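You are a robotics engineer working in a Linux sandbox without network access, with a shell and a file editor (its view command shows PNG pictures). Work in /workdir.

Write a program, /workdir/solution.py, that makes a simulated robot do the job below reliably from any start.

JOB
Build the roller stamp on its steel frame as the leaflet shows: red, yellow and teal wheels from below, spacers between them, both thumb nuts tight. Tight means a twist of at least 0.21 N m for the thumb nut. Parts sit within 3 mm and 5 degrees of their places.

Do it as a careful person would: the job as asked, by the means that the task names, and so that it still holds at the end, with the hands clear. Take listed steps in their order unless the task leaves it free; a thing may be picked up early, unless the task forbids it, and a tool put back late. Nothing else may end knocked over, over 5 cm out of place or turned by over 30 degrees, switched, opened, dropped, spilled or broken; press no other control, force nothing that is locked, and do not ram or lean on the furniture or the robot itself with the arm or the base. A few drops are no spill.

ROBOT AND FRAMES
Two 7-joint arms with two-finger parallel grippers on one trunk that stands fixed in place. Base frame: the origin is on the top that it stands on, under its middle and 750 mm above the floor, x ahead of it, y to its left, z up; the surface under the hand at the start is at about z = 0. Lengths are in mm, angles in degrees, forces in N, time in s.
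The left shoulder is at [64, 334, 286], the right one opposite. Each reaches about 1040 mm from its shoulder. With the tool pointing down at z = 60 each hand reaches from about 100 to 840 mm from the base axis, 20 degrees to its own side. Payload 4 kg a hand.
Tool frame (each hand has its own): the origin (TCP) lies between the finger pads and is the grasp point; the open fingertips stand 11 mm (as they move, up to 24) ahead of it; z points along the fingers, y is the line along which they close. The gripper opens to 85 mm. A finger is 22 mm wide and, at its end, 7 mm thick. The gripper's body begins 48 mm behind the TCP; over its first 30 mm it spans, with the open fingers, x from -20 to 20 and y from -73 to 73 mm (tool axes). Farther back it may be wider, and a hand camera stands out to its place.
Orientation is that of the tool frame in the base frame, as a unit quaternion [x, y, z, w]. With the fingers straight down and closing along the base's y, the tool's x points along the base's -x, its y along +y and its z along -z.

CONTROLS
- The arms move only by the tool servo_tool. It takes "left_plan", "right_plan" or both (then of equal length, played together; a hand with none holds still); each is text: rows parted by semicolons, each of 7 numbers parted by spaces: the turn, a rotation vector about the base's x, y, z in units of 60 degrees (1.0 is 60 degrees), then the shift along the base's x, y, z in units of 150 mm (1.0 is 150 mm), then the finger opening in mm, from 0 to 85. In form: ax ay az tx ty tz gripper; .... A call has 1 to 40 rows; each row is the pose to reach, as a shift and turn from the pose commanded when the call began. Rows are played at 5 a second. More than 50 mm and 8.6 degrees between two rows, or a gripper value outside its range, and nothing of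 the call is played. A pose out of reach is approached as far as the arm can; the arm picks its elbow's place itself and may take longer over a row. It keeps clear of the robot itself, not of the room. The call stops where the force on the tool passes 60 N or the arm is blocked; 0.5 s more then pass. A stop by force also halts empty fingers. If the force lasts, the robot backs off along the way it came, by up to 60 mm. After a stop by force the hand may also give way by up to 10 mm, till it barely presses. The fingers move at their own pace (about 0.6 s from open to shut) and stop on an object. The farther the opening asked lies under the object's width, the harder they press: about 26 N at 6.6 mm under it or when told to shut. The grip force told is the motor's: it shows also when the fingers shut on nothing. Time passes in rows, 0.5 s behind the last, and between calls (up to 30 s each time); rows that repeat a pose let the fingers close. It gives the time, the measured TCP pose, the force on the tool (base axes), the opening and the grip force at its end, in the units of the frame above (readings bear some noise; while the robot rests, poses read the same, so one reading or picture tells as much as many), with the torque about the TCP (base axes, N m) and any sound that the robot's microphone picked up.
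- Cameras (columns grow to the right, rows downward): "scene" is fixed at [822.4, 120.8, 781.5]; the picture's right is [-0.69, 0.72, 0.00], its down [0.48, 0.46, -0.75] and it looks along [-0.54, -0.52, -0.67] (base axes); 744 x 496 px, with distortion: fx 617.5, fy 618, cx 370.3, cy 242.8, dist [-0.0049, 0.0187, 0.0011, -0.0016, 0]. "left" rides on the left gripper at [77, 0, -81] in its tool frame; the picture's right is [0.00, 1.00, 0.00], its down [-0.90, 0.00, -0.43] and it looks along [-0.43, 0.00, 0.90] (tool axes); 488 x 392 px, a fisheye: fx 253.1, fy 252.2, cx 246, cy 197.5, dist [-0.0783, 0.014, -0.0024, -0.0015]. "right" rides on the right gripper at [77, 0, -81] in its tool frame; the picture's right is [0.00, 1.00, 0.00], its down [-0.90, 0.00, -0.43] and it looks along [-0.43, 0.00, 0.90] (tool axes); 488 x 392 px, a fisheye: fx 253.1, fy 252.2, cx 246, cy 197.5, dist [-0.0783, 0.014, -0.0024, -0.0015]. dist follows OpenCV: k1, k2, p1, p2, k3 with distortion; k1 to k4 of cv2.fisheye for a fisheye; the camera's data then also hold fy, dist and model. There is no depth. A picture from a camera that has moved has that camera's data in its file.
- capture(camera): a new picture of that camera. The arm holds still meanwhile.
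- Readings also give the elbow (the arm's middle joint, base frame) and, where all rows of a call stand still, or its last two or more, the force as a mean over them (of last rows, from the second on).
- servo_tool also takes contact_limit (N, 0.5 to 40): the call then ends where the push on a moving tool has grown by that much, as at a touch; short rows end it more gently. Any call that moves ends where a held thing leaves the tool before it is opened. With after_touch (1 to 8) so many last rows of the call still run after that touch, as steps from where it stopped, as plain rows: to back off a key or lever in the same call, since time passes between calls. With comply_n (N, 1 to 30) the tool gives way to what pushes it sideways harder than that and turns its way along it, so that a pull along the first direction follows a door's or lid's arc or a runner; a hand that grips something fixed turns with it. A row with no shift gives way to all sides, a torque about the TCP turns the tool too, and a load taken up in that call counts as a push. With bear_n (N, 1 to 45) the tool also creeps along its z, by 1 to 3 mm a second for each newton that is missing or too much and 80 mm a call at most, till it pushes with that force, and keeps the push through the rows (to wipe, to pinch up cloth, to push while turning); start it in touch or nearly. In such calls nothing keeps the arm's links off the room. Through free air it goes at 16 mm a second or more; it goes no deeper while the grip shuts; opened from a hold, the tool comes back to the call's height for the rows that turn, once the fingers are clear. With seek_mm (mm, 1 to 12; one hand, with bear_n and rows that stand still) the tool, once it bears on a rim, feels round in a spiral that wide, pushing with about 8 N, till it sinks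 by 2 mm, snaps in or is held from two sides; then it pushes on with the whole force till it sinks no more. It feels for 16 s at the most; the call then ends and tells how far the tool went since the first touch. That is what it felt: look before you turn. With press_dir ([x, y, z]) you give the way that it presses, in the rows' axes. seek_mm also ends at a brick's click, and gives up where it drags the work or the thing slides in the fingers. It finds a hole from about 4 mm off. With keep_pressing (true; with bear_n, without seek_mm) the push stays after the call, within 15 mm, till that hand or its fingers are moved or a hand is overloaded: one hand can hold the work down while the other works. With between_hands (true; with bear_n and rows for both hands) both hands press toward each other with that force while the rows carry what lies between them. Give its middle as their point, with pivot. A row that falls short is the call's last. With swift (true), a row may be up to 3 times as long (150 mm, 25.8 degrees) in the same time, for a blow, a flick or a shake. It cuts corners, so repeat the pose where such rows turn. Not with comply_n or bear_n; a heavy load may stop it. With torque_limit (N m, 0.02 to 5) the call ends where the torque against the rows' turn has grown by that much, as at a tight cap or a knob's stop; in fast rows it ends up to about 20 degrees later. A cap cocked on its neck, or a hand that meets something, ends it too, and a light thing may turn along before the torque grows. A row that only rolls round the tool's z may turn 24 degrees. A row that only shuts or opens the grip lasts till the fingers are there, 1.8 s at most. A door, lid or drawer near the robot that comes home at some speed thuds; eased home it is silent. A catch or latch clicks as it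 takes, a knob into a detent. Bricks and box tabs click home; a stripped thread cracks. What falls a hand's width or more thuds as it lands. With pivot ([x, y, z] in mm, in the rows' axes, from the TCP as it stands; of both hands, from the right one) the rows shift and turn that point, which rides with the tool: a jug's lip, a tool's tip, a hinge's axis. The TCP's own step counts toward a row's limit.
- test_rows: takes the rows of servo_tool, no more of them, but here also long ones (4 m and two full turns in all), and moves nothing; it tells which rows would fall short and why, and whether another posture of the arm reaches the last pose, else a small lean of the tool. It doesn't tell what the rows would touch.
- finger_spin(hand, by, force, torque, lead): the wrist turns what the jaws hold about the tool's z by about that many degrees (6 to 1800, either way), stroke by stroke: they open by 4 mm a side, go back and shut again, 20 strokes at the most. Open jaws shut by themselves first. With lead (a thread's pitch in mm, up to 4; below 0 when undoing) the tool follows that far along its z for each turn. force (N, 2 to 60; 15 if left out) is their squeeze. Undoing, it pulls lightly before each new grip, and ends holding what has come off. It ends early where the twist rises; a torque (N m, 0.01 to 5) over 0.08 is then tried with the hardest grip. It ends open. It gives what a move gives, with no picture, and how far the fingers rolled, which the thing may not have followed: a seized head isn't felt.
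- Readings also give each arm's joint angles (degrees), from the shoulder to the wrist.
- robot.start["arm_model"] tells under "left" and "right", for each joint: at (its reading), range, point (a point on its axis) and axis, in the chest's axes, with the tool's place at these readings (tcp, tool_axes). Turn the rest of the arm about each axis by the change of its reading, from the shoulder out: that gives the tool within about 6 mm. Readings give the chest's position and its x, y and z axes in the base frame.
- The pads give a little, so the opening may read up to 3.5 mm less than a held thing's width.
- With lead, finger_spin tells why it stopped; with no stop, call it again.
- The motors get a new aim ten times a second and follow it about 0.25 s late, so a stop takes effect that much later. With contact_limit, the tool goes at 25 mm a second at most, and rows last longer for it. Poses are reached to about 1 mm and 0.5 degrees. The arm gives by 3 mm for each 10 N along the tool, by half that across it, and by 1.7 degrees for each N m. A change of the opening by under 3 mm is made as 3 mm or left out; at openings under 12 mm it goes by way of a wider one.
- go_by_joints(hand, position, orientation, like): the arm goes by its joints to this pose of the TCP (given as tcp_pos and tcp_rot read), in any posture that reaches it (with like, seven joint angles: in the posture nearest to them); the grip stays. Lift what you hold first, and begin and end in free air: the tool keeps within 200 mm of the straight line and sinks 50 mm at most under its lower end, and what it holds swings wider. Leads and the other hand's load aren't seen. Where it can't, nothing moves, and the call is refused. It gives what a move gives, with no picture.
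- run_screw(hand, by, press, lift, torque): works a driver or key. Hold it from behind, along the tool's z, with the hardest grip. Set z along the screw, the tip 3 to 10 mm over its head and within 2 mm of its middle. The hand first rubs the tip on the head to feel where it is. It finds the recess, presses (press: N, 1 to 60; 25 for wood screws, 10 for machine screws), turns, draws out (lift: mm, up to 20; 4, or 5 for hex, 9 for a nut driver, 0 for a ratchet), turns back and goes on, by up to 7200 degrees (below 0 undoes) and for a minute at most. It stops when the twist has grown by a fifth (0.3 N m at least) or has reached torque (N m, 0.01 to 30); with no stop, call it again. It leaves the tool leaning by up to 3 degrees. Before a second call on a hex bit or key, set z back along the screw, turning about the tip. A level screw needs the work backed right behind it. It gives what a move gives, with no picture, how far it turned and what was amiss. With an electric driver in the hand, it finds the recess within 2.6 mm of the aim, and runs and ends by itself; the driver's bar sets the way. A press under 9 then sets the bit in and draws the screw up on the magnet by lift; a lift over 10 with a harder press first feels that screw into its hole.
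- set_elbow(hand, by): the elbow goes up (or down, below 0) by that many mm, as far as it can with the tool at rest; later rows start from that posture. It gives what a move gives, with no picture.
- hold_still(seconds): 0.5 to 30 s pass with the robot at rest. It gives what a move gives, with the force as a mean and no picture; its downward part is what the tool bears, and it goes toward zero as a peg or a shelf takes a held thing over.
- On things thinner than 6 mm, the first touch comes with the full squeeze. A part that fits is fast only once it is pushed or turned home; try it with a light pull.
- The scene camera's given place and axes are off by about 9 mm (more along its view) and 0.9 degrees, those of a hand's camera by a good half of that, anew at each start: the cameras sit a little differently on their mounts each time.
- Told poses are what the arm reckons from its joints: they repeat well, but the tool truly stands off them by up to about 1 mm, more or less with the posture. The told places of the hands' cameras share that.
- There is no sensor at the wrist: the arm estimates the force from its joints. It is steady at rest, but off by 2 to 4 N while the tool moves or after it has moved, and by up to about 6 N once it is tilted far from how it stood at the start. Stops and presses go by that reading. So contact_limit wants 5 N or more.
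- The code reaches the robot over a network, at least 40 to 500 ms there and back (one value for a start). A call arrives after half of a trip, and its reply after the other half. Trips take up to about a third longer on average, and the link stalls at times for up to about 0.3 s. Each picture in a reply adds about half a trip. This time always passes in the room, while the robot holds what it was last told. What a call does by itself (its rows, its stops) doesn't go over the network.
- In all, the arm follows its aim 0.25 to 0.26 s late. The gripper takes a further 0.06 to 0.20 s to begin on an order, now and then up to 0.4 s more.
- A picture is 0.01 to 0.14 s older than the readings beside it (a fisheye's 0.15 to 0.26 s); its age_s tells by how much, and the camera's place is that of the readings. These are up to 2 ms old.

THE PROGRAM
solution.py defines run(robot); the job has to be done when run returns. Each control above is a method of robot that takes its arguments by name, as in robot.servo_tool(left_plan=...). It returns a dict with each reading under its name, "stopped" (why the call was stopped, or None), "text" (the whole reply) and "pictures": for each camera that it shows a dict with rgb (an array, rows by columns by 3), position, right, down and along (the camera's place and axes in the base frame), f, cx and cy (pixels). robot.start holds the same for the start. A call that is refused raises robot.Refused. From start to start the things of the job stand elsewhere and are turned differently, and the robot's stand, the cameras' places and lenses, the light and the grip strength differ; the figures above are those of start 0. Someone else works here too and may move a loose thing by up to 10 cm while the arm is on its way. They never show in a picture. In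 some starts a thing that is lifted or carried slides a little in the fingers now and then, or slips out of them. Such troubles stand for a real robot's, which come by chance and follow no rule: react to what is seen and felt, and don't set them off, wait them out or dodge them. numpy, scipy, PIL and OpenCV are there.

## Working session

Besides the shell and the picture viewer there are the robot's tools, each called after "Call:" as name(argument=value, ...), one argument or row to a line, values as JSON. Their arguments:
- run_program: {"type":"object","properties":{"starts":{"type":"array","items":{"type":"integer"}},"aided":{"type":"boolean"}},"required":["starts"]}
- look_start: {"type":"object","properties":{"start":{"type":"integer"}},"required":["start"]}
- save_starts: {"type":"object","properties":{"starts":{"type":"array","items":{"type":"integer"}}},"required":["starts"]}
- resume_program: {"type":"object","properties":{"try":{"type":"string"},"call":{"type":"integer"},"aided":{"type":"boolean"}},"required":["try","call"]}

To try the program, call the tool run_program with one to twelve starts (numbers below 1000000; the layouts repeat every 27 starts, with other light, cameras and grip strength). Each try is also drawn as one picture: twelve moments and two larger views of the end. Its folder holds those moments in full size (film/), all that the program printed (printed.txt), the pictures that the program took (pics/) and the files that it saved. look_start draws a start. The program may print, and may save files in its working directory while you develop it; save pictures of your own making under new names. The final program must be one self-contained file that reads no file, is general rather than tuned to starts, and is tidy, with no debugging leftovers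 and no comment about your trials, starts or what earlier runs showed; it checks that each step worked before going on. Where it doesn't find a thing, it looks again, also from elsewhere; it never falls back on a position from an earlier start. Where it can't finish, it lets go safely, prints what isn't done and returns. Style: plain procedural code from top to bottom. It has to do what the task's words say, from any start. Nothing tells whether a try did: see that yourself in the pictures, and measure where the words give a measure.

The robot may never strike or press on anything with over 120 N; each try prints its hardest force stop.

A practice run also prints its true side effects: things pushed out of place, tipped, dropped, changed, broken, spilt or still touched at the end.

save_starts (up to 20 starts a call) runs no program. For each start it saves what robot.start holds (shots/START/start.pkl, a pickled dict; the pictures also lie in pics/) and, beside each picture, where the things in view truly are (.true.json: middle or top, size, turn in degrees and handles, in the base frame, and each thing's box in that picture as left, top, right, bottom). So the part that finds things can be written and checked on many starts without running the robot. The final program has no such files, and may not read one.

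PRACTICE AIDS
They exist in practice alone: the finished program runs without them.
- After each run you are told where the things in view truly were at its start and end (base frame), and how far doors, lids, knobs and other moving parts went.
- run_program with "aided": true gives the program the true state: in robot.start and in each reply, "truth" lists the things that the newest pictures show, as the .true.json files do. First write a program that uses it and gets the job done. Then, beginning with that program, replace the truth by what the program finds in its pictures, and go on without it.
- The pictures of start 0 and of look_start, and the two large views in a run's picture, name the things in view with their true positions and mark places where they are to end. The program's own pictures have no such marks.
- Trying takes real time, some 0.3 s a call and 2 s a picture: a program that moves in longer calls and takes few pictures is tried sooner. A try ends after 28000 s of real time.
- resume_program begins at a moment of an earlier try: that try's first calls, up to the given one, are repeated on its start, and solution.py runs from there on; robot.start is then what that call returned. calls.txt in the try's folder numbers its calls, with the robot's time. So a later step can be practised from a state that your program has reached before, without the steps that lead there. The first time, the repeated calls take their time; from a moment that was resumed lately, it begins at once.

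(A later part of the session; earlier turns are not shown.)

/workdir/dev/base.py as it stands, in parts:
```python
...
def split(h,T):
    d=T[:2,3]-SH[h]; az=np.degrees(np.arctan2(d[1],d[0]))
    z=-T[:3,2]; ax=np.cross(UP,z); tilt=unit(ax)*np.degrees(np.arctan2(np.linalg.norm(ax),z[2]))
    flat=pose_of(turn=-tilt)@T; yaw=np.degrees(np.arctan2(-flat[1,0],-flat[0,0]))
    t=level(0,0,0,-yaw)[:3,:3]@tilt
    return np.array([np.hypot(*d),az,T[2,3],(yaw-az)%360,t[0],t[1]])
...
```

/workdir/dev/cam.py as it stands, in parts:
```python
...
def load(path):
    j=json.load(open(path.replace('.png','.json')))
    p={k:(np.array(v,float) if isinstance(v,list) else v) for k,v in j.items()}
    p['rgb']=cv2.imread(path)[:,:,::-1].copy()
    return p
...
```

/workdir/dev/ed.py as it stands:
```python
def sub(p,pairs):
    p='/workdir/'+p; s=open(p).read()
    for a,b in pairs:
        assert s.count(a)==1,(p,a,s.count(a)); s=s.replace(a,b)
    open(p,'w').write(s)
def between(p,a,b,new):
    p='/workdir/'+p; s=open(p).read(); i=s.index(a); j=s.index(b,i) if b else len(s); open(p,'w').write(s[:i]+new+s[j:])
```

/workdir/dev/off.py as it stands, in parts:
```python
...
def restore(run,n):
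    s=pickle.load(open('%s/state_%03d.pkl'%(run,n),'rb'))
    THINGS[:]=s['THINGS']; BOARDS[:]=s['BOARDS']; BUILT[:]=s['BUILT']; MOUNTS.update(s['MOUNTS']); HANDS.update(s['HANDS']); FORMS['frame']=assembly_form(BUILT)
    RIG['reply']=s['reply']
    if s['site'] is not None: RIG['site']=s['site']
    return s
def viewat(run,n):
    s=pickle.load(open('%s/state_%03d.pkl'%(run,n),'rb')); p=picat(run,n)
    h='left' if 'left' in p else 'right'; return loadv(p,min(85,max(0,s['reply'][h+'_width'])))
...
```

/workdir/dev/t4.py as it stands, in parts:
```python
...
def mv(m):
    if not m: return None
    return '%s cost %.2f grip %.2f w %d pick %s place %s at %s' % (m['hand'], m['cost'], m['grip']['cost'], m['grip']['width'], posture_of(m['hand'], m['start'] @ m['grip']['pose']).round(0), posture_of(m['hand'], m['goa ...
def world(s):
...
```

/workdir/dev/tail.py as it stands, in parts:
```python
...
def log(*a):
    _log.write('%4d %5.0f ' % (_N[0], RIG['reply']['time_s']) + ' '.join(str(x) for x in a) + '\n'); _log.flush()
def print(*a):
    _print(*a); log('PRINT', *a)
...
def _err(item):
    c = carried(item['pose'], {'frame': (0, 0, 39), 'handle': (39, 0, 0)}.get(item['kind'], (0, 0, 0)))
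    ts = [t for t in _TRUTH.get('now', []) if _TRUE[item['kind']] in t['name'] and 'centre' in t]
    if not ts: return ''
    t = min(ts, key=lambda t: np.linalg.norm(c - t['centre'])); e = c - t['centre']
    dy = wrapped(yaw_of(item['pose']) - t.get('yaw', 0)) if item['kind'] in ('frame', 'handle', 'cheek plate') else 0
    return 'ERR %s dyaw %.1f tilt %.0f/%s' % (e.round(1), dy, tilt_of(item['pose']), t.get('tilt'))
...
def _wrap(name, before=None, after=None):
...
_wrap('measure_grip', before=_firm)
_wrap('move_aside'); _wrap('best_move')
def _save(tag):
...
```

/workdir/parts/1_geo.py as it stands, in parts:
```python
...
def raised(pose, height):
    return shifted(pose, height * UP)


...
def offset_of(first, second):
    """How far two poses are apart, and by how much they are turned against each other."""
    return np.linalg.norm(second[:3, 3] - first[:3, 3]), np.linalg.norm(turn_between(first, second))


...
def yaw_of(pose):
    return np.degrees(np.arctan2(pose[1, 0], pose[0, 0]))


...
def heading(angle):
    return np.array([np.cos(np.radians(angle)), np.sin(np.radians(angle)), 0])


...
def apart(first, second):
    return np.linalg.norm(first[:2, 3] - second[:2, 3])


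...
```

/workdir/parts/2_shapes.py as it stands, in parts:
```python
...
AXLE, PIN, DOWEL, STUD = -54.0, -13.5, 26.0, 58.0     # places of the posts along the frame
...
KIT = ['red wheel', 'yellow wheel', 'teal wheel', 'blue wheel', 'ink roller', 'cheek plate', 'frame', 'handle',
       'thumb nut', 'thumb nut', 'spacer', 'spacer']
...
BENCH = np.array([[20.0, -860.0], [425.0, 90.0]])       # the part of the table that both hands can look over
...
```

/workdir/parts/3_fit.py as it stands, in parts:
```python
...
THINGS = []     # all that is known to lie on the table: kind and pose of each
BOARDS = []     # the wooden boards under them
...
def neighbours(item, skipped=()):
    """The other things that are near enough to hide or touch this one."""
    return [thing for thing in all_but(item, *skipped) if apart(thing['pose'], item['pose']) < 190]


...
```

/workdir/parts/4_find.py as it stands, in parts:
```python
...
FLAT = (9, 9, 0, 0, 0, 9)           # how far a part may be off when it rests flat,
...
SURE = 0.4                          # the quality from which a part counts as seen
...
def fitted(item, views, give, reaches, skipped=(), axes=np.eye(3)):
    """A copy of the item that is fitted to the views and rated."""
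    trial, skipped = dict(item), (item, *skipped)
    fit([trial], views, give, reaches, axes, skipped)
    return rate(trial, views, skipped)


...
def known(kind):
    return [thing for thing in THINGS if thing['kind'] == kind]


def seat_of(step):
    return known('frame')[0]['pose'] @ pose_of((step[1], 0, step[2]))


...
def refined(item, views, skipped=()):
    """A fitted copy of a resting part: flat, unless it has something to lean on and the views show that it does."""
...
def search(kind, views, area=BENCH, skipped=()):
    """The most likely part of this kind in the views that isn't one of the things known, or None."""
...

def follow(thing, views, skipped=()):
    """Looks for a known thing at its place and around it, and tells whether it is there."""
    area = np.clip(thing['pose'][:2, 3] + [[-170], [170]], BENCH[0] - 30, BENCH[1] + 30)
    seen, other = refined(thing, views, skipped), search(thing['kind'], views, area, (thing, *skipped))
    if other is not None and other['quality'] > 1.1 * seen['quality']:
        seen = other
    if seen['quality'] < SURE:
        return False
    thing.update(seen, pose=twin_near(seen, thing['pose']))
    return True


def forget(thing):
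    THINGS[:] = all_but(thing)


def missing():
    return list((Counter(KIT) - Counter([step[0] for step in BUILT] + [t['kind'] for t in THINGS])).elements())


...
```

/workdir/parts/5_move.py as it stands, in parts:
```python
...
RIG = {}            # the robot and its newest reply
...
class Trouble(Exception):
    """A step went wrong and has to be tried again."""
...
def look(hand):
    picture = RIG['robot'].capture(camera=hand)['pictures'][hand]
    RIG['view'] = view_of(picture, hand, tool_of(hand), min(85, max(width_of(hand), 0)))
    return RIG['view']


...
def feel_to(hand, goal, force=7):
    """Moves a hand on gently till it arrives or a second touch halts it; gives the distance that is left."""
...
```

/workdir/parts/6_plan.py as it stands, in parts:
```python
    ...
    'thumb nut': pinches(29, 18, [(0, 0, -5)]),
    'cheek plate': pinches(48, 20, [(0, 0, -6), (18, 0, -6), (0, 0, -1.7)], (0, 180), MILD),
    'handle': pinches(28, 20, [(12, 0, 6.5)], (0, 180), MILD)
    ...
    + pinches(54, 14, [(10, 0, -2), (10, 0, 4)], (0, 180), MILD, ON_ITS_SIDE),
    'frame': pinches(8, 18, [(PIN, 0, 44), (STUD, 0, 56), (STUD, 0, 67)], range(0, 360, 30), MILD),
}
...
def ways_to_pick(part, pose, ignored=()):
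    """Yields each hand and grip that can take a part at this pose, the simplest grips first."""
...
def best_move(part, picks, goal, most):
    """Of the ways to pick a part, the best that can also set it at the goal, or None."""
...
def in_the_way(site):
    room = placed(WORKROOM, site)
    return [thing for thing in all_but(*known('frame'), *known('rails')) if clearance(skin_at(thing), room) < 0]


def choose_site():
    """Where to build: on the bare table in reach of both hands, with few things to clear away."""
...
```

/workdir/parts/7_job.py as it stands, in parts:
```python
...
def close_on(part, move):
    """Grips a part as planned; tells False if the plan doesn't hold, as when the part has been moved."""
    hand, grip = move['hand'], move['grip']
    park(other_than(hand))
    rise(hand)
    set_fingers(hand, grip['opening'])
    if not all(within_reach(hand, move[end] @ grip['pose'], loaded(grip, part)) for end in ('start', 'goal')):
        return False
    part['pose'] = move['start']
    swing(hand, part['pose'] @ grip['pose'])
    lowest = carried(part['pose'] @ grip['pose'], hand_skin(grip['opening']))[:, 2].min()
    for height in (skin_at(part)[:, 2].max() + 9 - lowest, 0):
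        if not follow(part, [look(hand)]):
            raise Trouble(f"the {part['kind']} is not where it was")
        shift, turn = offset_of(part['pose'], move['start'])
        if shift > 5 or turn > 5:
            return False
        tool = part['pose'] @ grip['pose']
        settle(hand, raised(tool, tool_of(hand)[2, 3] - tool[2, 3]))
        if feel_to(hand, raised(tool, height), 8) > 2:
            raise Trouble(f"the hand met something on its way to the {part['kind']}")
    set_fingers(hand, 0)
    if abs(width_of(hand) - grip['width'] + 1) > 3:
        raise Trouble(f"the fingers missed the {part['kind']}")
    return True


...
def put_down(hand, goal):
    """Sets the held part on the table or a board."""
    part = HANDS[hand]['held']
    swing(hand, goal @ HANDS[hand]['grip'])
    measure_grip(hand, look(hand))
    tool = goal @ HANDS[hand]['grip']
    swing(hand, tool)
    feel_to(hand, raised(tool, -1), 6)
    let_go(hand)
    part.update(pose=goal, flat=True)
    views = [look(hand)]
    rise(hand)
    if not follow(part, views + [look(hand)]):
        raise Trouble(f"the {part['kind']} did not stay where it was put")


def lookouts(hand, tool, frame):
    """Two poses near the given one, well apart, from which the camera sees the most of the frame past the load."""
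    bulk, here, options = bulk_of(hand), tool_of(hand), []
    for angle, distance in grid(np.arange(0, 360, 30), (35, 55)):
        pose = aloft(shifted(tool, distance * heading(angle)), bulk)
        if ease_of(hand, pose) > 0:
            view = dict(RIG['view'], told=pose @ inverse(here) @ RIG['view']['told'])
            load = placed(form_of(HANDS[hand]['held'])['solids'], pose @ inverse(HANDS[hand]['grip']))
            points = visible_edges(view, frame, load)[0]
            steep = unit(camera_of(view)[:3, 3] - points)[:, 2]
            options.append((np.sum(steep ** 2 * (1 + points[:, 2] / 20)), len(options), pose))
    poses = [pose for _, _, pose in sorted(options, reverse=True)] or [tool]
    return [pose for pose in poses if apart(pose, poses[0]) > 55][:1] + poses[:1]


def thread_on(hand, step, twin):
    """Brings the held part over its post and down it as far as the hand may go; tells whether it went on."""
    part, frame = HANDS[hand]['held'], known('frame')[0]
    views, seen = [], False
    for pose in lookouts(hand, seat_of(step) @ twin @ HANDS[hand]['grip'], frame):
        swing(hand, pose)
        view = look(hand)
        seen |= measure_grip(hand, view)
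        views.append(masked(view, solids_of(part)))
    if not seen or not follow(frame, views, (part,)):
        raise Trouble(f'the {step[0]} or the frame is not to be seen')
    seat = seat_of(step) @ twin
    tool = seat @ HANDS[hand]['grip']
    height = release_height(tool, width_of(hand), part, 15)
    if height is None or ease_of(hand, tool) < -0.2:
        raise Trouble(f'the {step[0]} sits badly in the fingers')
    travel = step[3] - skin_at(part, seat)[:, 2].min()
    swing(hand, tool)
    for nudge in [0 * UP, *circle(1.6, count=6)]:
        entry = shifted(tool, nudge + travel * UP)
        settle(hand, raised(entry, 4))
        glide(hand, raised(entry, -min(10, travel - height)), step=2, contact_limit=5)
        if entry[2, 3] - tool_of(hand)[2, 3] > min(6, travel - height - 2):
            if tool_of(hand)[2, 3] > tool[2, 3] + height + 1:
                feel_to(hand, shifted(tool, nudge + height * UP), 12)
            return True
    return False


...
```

```bash
cd /workdir; cp -r parts dev/old/parts_024; python3 - <<'E'
exec(open('/workdir/dev/ed.py').read())
sub('parts/6_plan.py',[("[(PIN, 0, 44), (STUD, 0, 56), (STUD, 0, 67)]","[(PIN, 0, 44), (PIN, 0, 54)]"),
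("[(0, 0, -6), (18, 0, -6), (0, 0, -1.7)]","[(0, 0, -10), (18, 0, -10), (0, 0, -1.7)]")])
E
cat > dev/t10.py <<'E'
exec(open('/workdir/dev/t4.py').read().split('def simulate')[0])
for s in map(int,sys.argv[1:]):
    world(s)
    if missing() or len(BOARDS)<2: print(s,'missing',missing()); continue
    f=known('frame')[0]; RIG['site']=site=choose_site()
    for b in in_the_way(site): forget(b)
    t=time.time(); picks=list(ways_to_pick(f,f['pose']))
    print(s,f['pose'][:2,3],round(yaw_of(f['pose'])),len(picks),mv(best_move(f,picks,site,1)),round(time.time()-t,1))
E
python3 dev/t10.py $(seq 0 26)
```

```text
0 [ 168. -327.] 84 14 left cost 2.92 grip 1.20 w 8 pick [-69. 575.  52. -41.  40. 266.] place [-57. 671.  52. -33.  62. 268.] at [ 325. -343.    0.   80.] 0.1
1 [ 207. -381.] 96 28 left cost 0.93 grip 0.60 w 8 pick [-78. 655.  83.  -2.  52. 187.] place [-66. 658.  83.  -7.  54. 207.] at [ 325. -343.    0.   90.] 0.1
2 [ 228. -360.] 101 39 left cost 0.60 grip 0.60 w 8 pick [-76. 639.  83.  -1.  49. 184.] place [-66. 658.  83.  -7.  54. 207.] at [ 325. -343.    0.   90.] 0.1
3 [ 223. -334.] 114 62 left cost 0.70 grip 0.60 w 8 pick [-77. 614.  83.   4.  45. 166.] place [-66. 658.  83.  -7.  54. 207.] at [ 325. -343.    0.   90.] 0.1
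4 [ 160. -346.] 87 11 right cost 4.16 grip 2.00 w 8 pick [ -8. 266.  52.  -4.  39. 179.] place [ -7. 432.  52.  -4.  61. 176.] at [ 325. -371.    0.   90.] 0.1
5 [ 180. -341.] 59 16 left cost 1.70 grip 1.20 w 8 pick [-67. 655.  52. -33.  64. 279.] place [-57. 646.  52. -34.  52. 262.] at [ 325. -343.    0.   90.] 0.1
6 [ 180. -350.] 70 16 left cost 1.64 grip 1.20 w 8 pick [-68. 635.  52. -35.  55. 272.] place [-57. 646.  52. -34.  52. 262.] at [ 325. -343.    0.   90.] 0.1
7 [ 177. -355.] 109 31 left cost 3.86 grip 1.20 w 8 pick [-74. 558.  52. -34.  24. 235.] place [-57. 646.  52. -34.  52. 262.] at [ 325. -343.    0.   90.] 0.1
8 [ 195. -349.] 87 29 left cost 1.44 grip 1.20 w 8 pick [-68. 598.  52. -38.  42. 261.] place [-57. 646.  52. -34.  52. 262.] at [ 325. -343.    0.   90.] 0.1
9 [ 179. -354.] 107 29 left cost 3.46 grip 1.20 w 8 pick [-73. 560.  52. -35.  25. 239.] place [-57. 657.  52. -33.  54. 261.] at [ 335. -350.    0.   90.] 0.1
10 [ 216. -358.] 79 31 left cost 1.03 grip 0.60 w 8 pick [-75. 641.  83.  -9.  51. 211.] place [-67. 677.  83.  -7.  58. 206.] at [ 325. -364.    0.   90.] 0.1
11 [ 187. -309.] 62 35 left cost 1.67 grip 1.20 w 8 pick [-69. 543.  52. -44.  33. 265.] place [-63. 586.  52. -30.  27. 230.] at [ 325. -343.    0.   90.] 0.1
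12 [ 183. -345.] 81 27 left cost 1.79 grip 1.20 w 8 pick [-68. 604.  52. -38.  45. 266.] place [-57. 646.  52. -34.  52. 262.] at [ 325. -343.    0.   90.] 0.1
13 [ 197. -385.] 112 27 left cost 1.68 grip 0.60 w 8 pick [-77. 662.  83.  -7.  54. 205.] place [-63. 686.  83. -14.  66. 241.] at [ 325. -343.    0.   90.] 0.1
14 [ 229. -320.] -33 58 left cost 0.99 grip 0.60 w 8 pick [-69. 648.  83. -17.  65. 271.] place [-73. 672.  83.  12.  60. 132.] at [ 325. -343.    0.   90.] 0.1
15 [ 173. -344.] 71 18 left cost 1.98 grip 1.20 w 8 pick [-68. 624.  52. -36.  53. 272.] place [-57. 646.  52. -34.  52. 262.] at [ 325. -343.    0.   90.] 0.1
16 [ 243. -330.] 135 67 left cost 0.78 grip 0.60 w 8 pick [-78. 624.  83.  11.  49. 141.] place [-66. 658.  83.  -7.  54. 207.] at [ 325. -343.    0.   90.] 0.1
17 [ 156. -363.] 88 12 right cost 4.21 grip 2.00 w 8 pick [-11. 265.  52.  -7.  39. 178.] place [ -6. 432.  52.  -4.  61. 176.] at [ 325. -364.    0.   90.] 0.1
18 [ 212. -355.] 79 30 left cost 0.77 grip 0.60 w 8 pick [-75. 637.  83.  -9.  50. 211.] place [-66. 658.  83.  -7.  54. 207.] at [ 325. -343.    0.   90.] 0.1
19 [ 220. -349.] 96 37 left cost 0.72 grip 0.60 w 8 pick [-76. 627.  83.  -3.  47. 190.] place [-66. 664.  83.  -7.  55. 207.] at [ 325. -350.    0.   90.] 0.1
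20 [ 204. -368.] 96 29 left cost 1.42 grip 0.60 w 8 pick [-78. 642.  83.  -2.  49. 187.] place [-67. 670.  83.  -7.  56. 206.] at [ 325. -357.    0.   90.] 0.1
21 [ 205. -375.] 108 31 left cost 1.44 grip 0.60 w 8 pick [-75. 657.  83.  -8.  54. 211.] place [-63. 686.  83. -14.  66. 241.] at [ 325. -343.    0.   90.] 0.1
22 missing []
23 [ 243. -344.] 74 40 left cost 0.80 grip 0.60 w 8 pick [-72. 639.  83. -11.  52. 220.] place [-67. 670.  83.  -7.  56. 206.] at [ 325. -357.    0.   90.] 0.1
24 [ 220. -377.] 72 32 left cost 0.70 grip 0.60 w 8 pick [-74. 665.  83. -10.  57. 218.] place [-66. 664.  83.  -7.  55. 207.] at [ 325. -350.    0.   90.] 0.1
25 [ 181. -320.] 57 23 left cost 2.01 grip 1.20 w 8 pick [-66. 642.  52. -34.  64. 283.] place [-57. 646.  52. -34.  52. 262.] at [ 325. -343.    0.   90.] 0.1
26 [ 163. -354.] 91 13 right cost 4.03 grip 2.00 w 8 pick [ -7. 269.  52.  -7.  40. 178.] place [ -4. 430.  52.  -3.  61. 177.] at [ 325. -350.    0.   90.] 0.1
```

```bash
cd /workdir; python3 - <<'E'
exec(open('/workdir/dev/ed.py').read())
sub('parts/4_find.py',[('''def follow(thing, views, skipped=()):
    """Looks for a known thing at its place and around it, and tells whether it is there."""
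    area = np.clip(thing['pose'][:2, 3] + [[-170], [170]], BENCH[0] - 30, BENCH[1] + 30)
    seen, other = refined(thing, views, skipped), search(thing['kind'], views, area, (thing, *skipped))
''','''def area_around(thing):
    return np.clip(thing['pose'][:2, 3] + [[-170], [170]], BENCH[0] - 30, BENCH[1] + 50)


def follow(thing, views, skipped=()):
    """Looks for a known thing at its place and around it, and tells whether it is there."""
    seen, other = refined(thing, views, skipped), search(thing['kind'], views, area_around(thing), (thing, *skipped))
'''),
('''def forget(thing):''','''def notice_moves(part, views, skipped=()):
    """Looks whether another thing has been moved near a part, and notes its new place if so."""
    for thing in neighbours(part, skipped):
        if thing['kind'] in KIT and fitted(thing, views, FLAT, (3, 2), skipped)['quality'] < SURE:
            found = search(thing['kind'], views, area_around(part), (thing, *skipped))
            if found and found['quality'] > 1.25 * SURE and 6 < apart(found['pose'], thing['pose']) < 120:
                thing.update(found)
                return True
    return False


def forget(thing):''')])
sub('parts/7_job.py',[('''        if not follow(part, [look(hand)]):
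            raise Trouble(f"the {part['kind']} is not where it was")
        shift, turn = offset_of(part['pose'], move['start'])
        if shift > 5 or turn > 5:
''','''        views = [look(hand)]
        if not follow(part, views):
            raise Trouble(f"the {part['kind']} is not where it was")
        shift, turn = offset_of(part['pose'], move['start'])
        if shift > 5 or turn > 5 or notice_moves(part, views):
'''),
('''    feel_to(hand, raised(tool, -1), 6)
''','''    feel_to(hand, raised(tool, -1), 14)
'''),
('''    """Two poses near the given one, well apart, from which the camera sees the most of the frame past the load."""''',
'''    """Two poses near the given one, well apart, that show much of the frame and keep the load off the table's edge."""'''),
('''            options.append((np.sum(steep ** 2 * (1 + points[:, 2] / 20)), len(options), pose))''',
'''            safety = min(1, 1 - distance * heading(angle)[0] / 80)
            options.append((safety * np.sum(steep ** 2 * (1 + points[:, 2] / 20)), len(options), pose))'''),
('''    seat = seat_of(step) @ twin
''','''    notice_moves(frame, views, (part,))
    seat = seat_of(step) @ twin
''')])
sub('dev/tail.py',[("_wrap('move_aside');","_wrap('notice_moves', after=lambda r, p, v, *a: r and log('  NOTICED', [(t['kind'], _err(t)) for t in neighbours(p) if t['kind'] != 'rails']))\n_wrap('move_aside');")])
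E
cat > dev/t11.py <<'E'
exec(open('/workdir/dev/off.py').read())
# replay notice_moves on approach pictures
import re
for run in sys.argv[1:]:
    lines=open(run+'/log.txt').read().split('\n'); tt=0;c=0
    for l in lines:
        m=re.match(r'\s*(\d+)\s+\d+\s+follow True 1 ([a-z ]+) \[([^\]]*)\]',l)
        if m:
            n=int(m.group(1)); restore(run,n); v=viewat(run,n); P=np.array(m.group(3).split(),float)
            part=min(known(m.group(2)),key=lambda t:np.linalg.norm(t['pose'][:3,3]-P)); follow(part,[v]); old=[t['pose'] for t in THINGS]
            t0=time.time(); r=notice_moves(part,[v]); tt+=time.time()-t0; c+=1
            if r: print(run,n,m.group(2),[(t['kind'],o[:3,3].round(),t['pose'][:3,3].round(),round(t['quality'],2)) for t,o in zip(THINGS,old) if t['pose'] is not o])
    print(run,c,round(tt/c,2))
E
python3 dev/t11.py runs/024_start{0,2,4,8} & python3 dev/t11.py runs/024_start{11,12,13,16}; wait
```

```text
runs/024_start11 26 0.13
runs/024_start12 26 0.25
runs/024_start13 20 0.16
runs/024_start16 24 0.33
runs/024_start0 32 0.17
runs/024_start2 26 0.19
runs/024_start4 88 red wheel [('ink roller', array([ 318., -563.,   35.]), array([ 290., -617.,   35.]), np.float64(0.81))]
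runs/024_start4 117 spacer [('ink roller', array([ 318., -563.,   35.]), array([ 290., -616.,   35.]), np.float64(0.95))]
runs/024_start4 137 spacer [('yellow wheel', array([ 163., -691.,   14.]), array([ 176., -686.,   14.]), np.float64(0.51))]
runs/024_start4 29 0.31
runs/024_start8 28 0.05
```

```bash
cd /workdir; dev/lg 024_start4 131 175 150 | grep -i "yellow" | head -5; python3 - <<'E'
exec(open('/workdir/dev/ed.py').read())
sub('parts/4_find.py',[("found['quality'] > 1.25 * SURE and","found['quality'] > 1.5 * SURE and")])
E
dev/mk fast
```

```text
 161 260 ==== WORK add_part (('yellow wheel', -54.0, 32, 78),)
 161 260 TAKE yellow wheel right cost 0.00 grip 0.00 w 52 pick [-74. 376. 53. 0. 24. 166.] place [-20. 283. 71. 0. 16. 115.] at [326. -425. 32.]
 166 267 follow True 1 yellow wheel [163.3 -690.7 14. ] yaw 120.0 q 0.65 m 0.59 n 168 ERR [-0.7 -0.7 -0. ]
 171 274 follow True 1 yellow wheel [163.1 -690.5 14. ] yaw 120.0 q 0.72 m 0.65 n 171 ERR [-0.9 -0.5 0. ]
```

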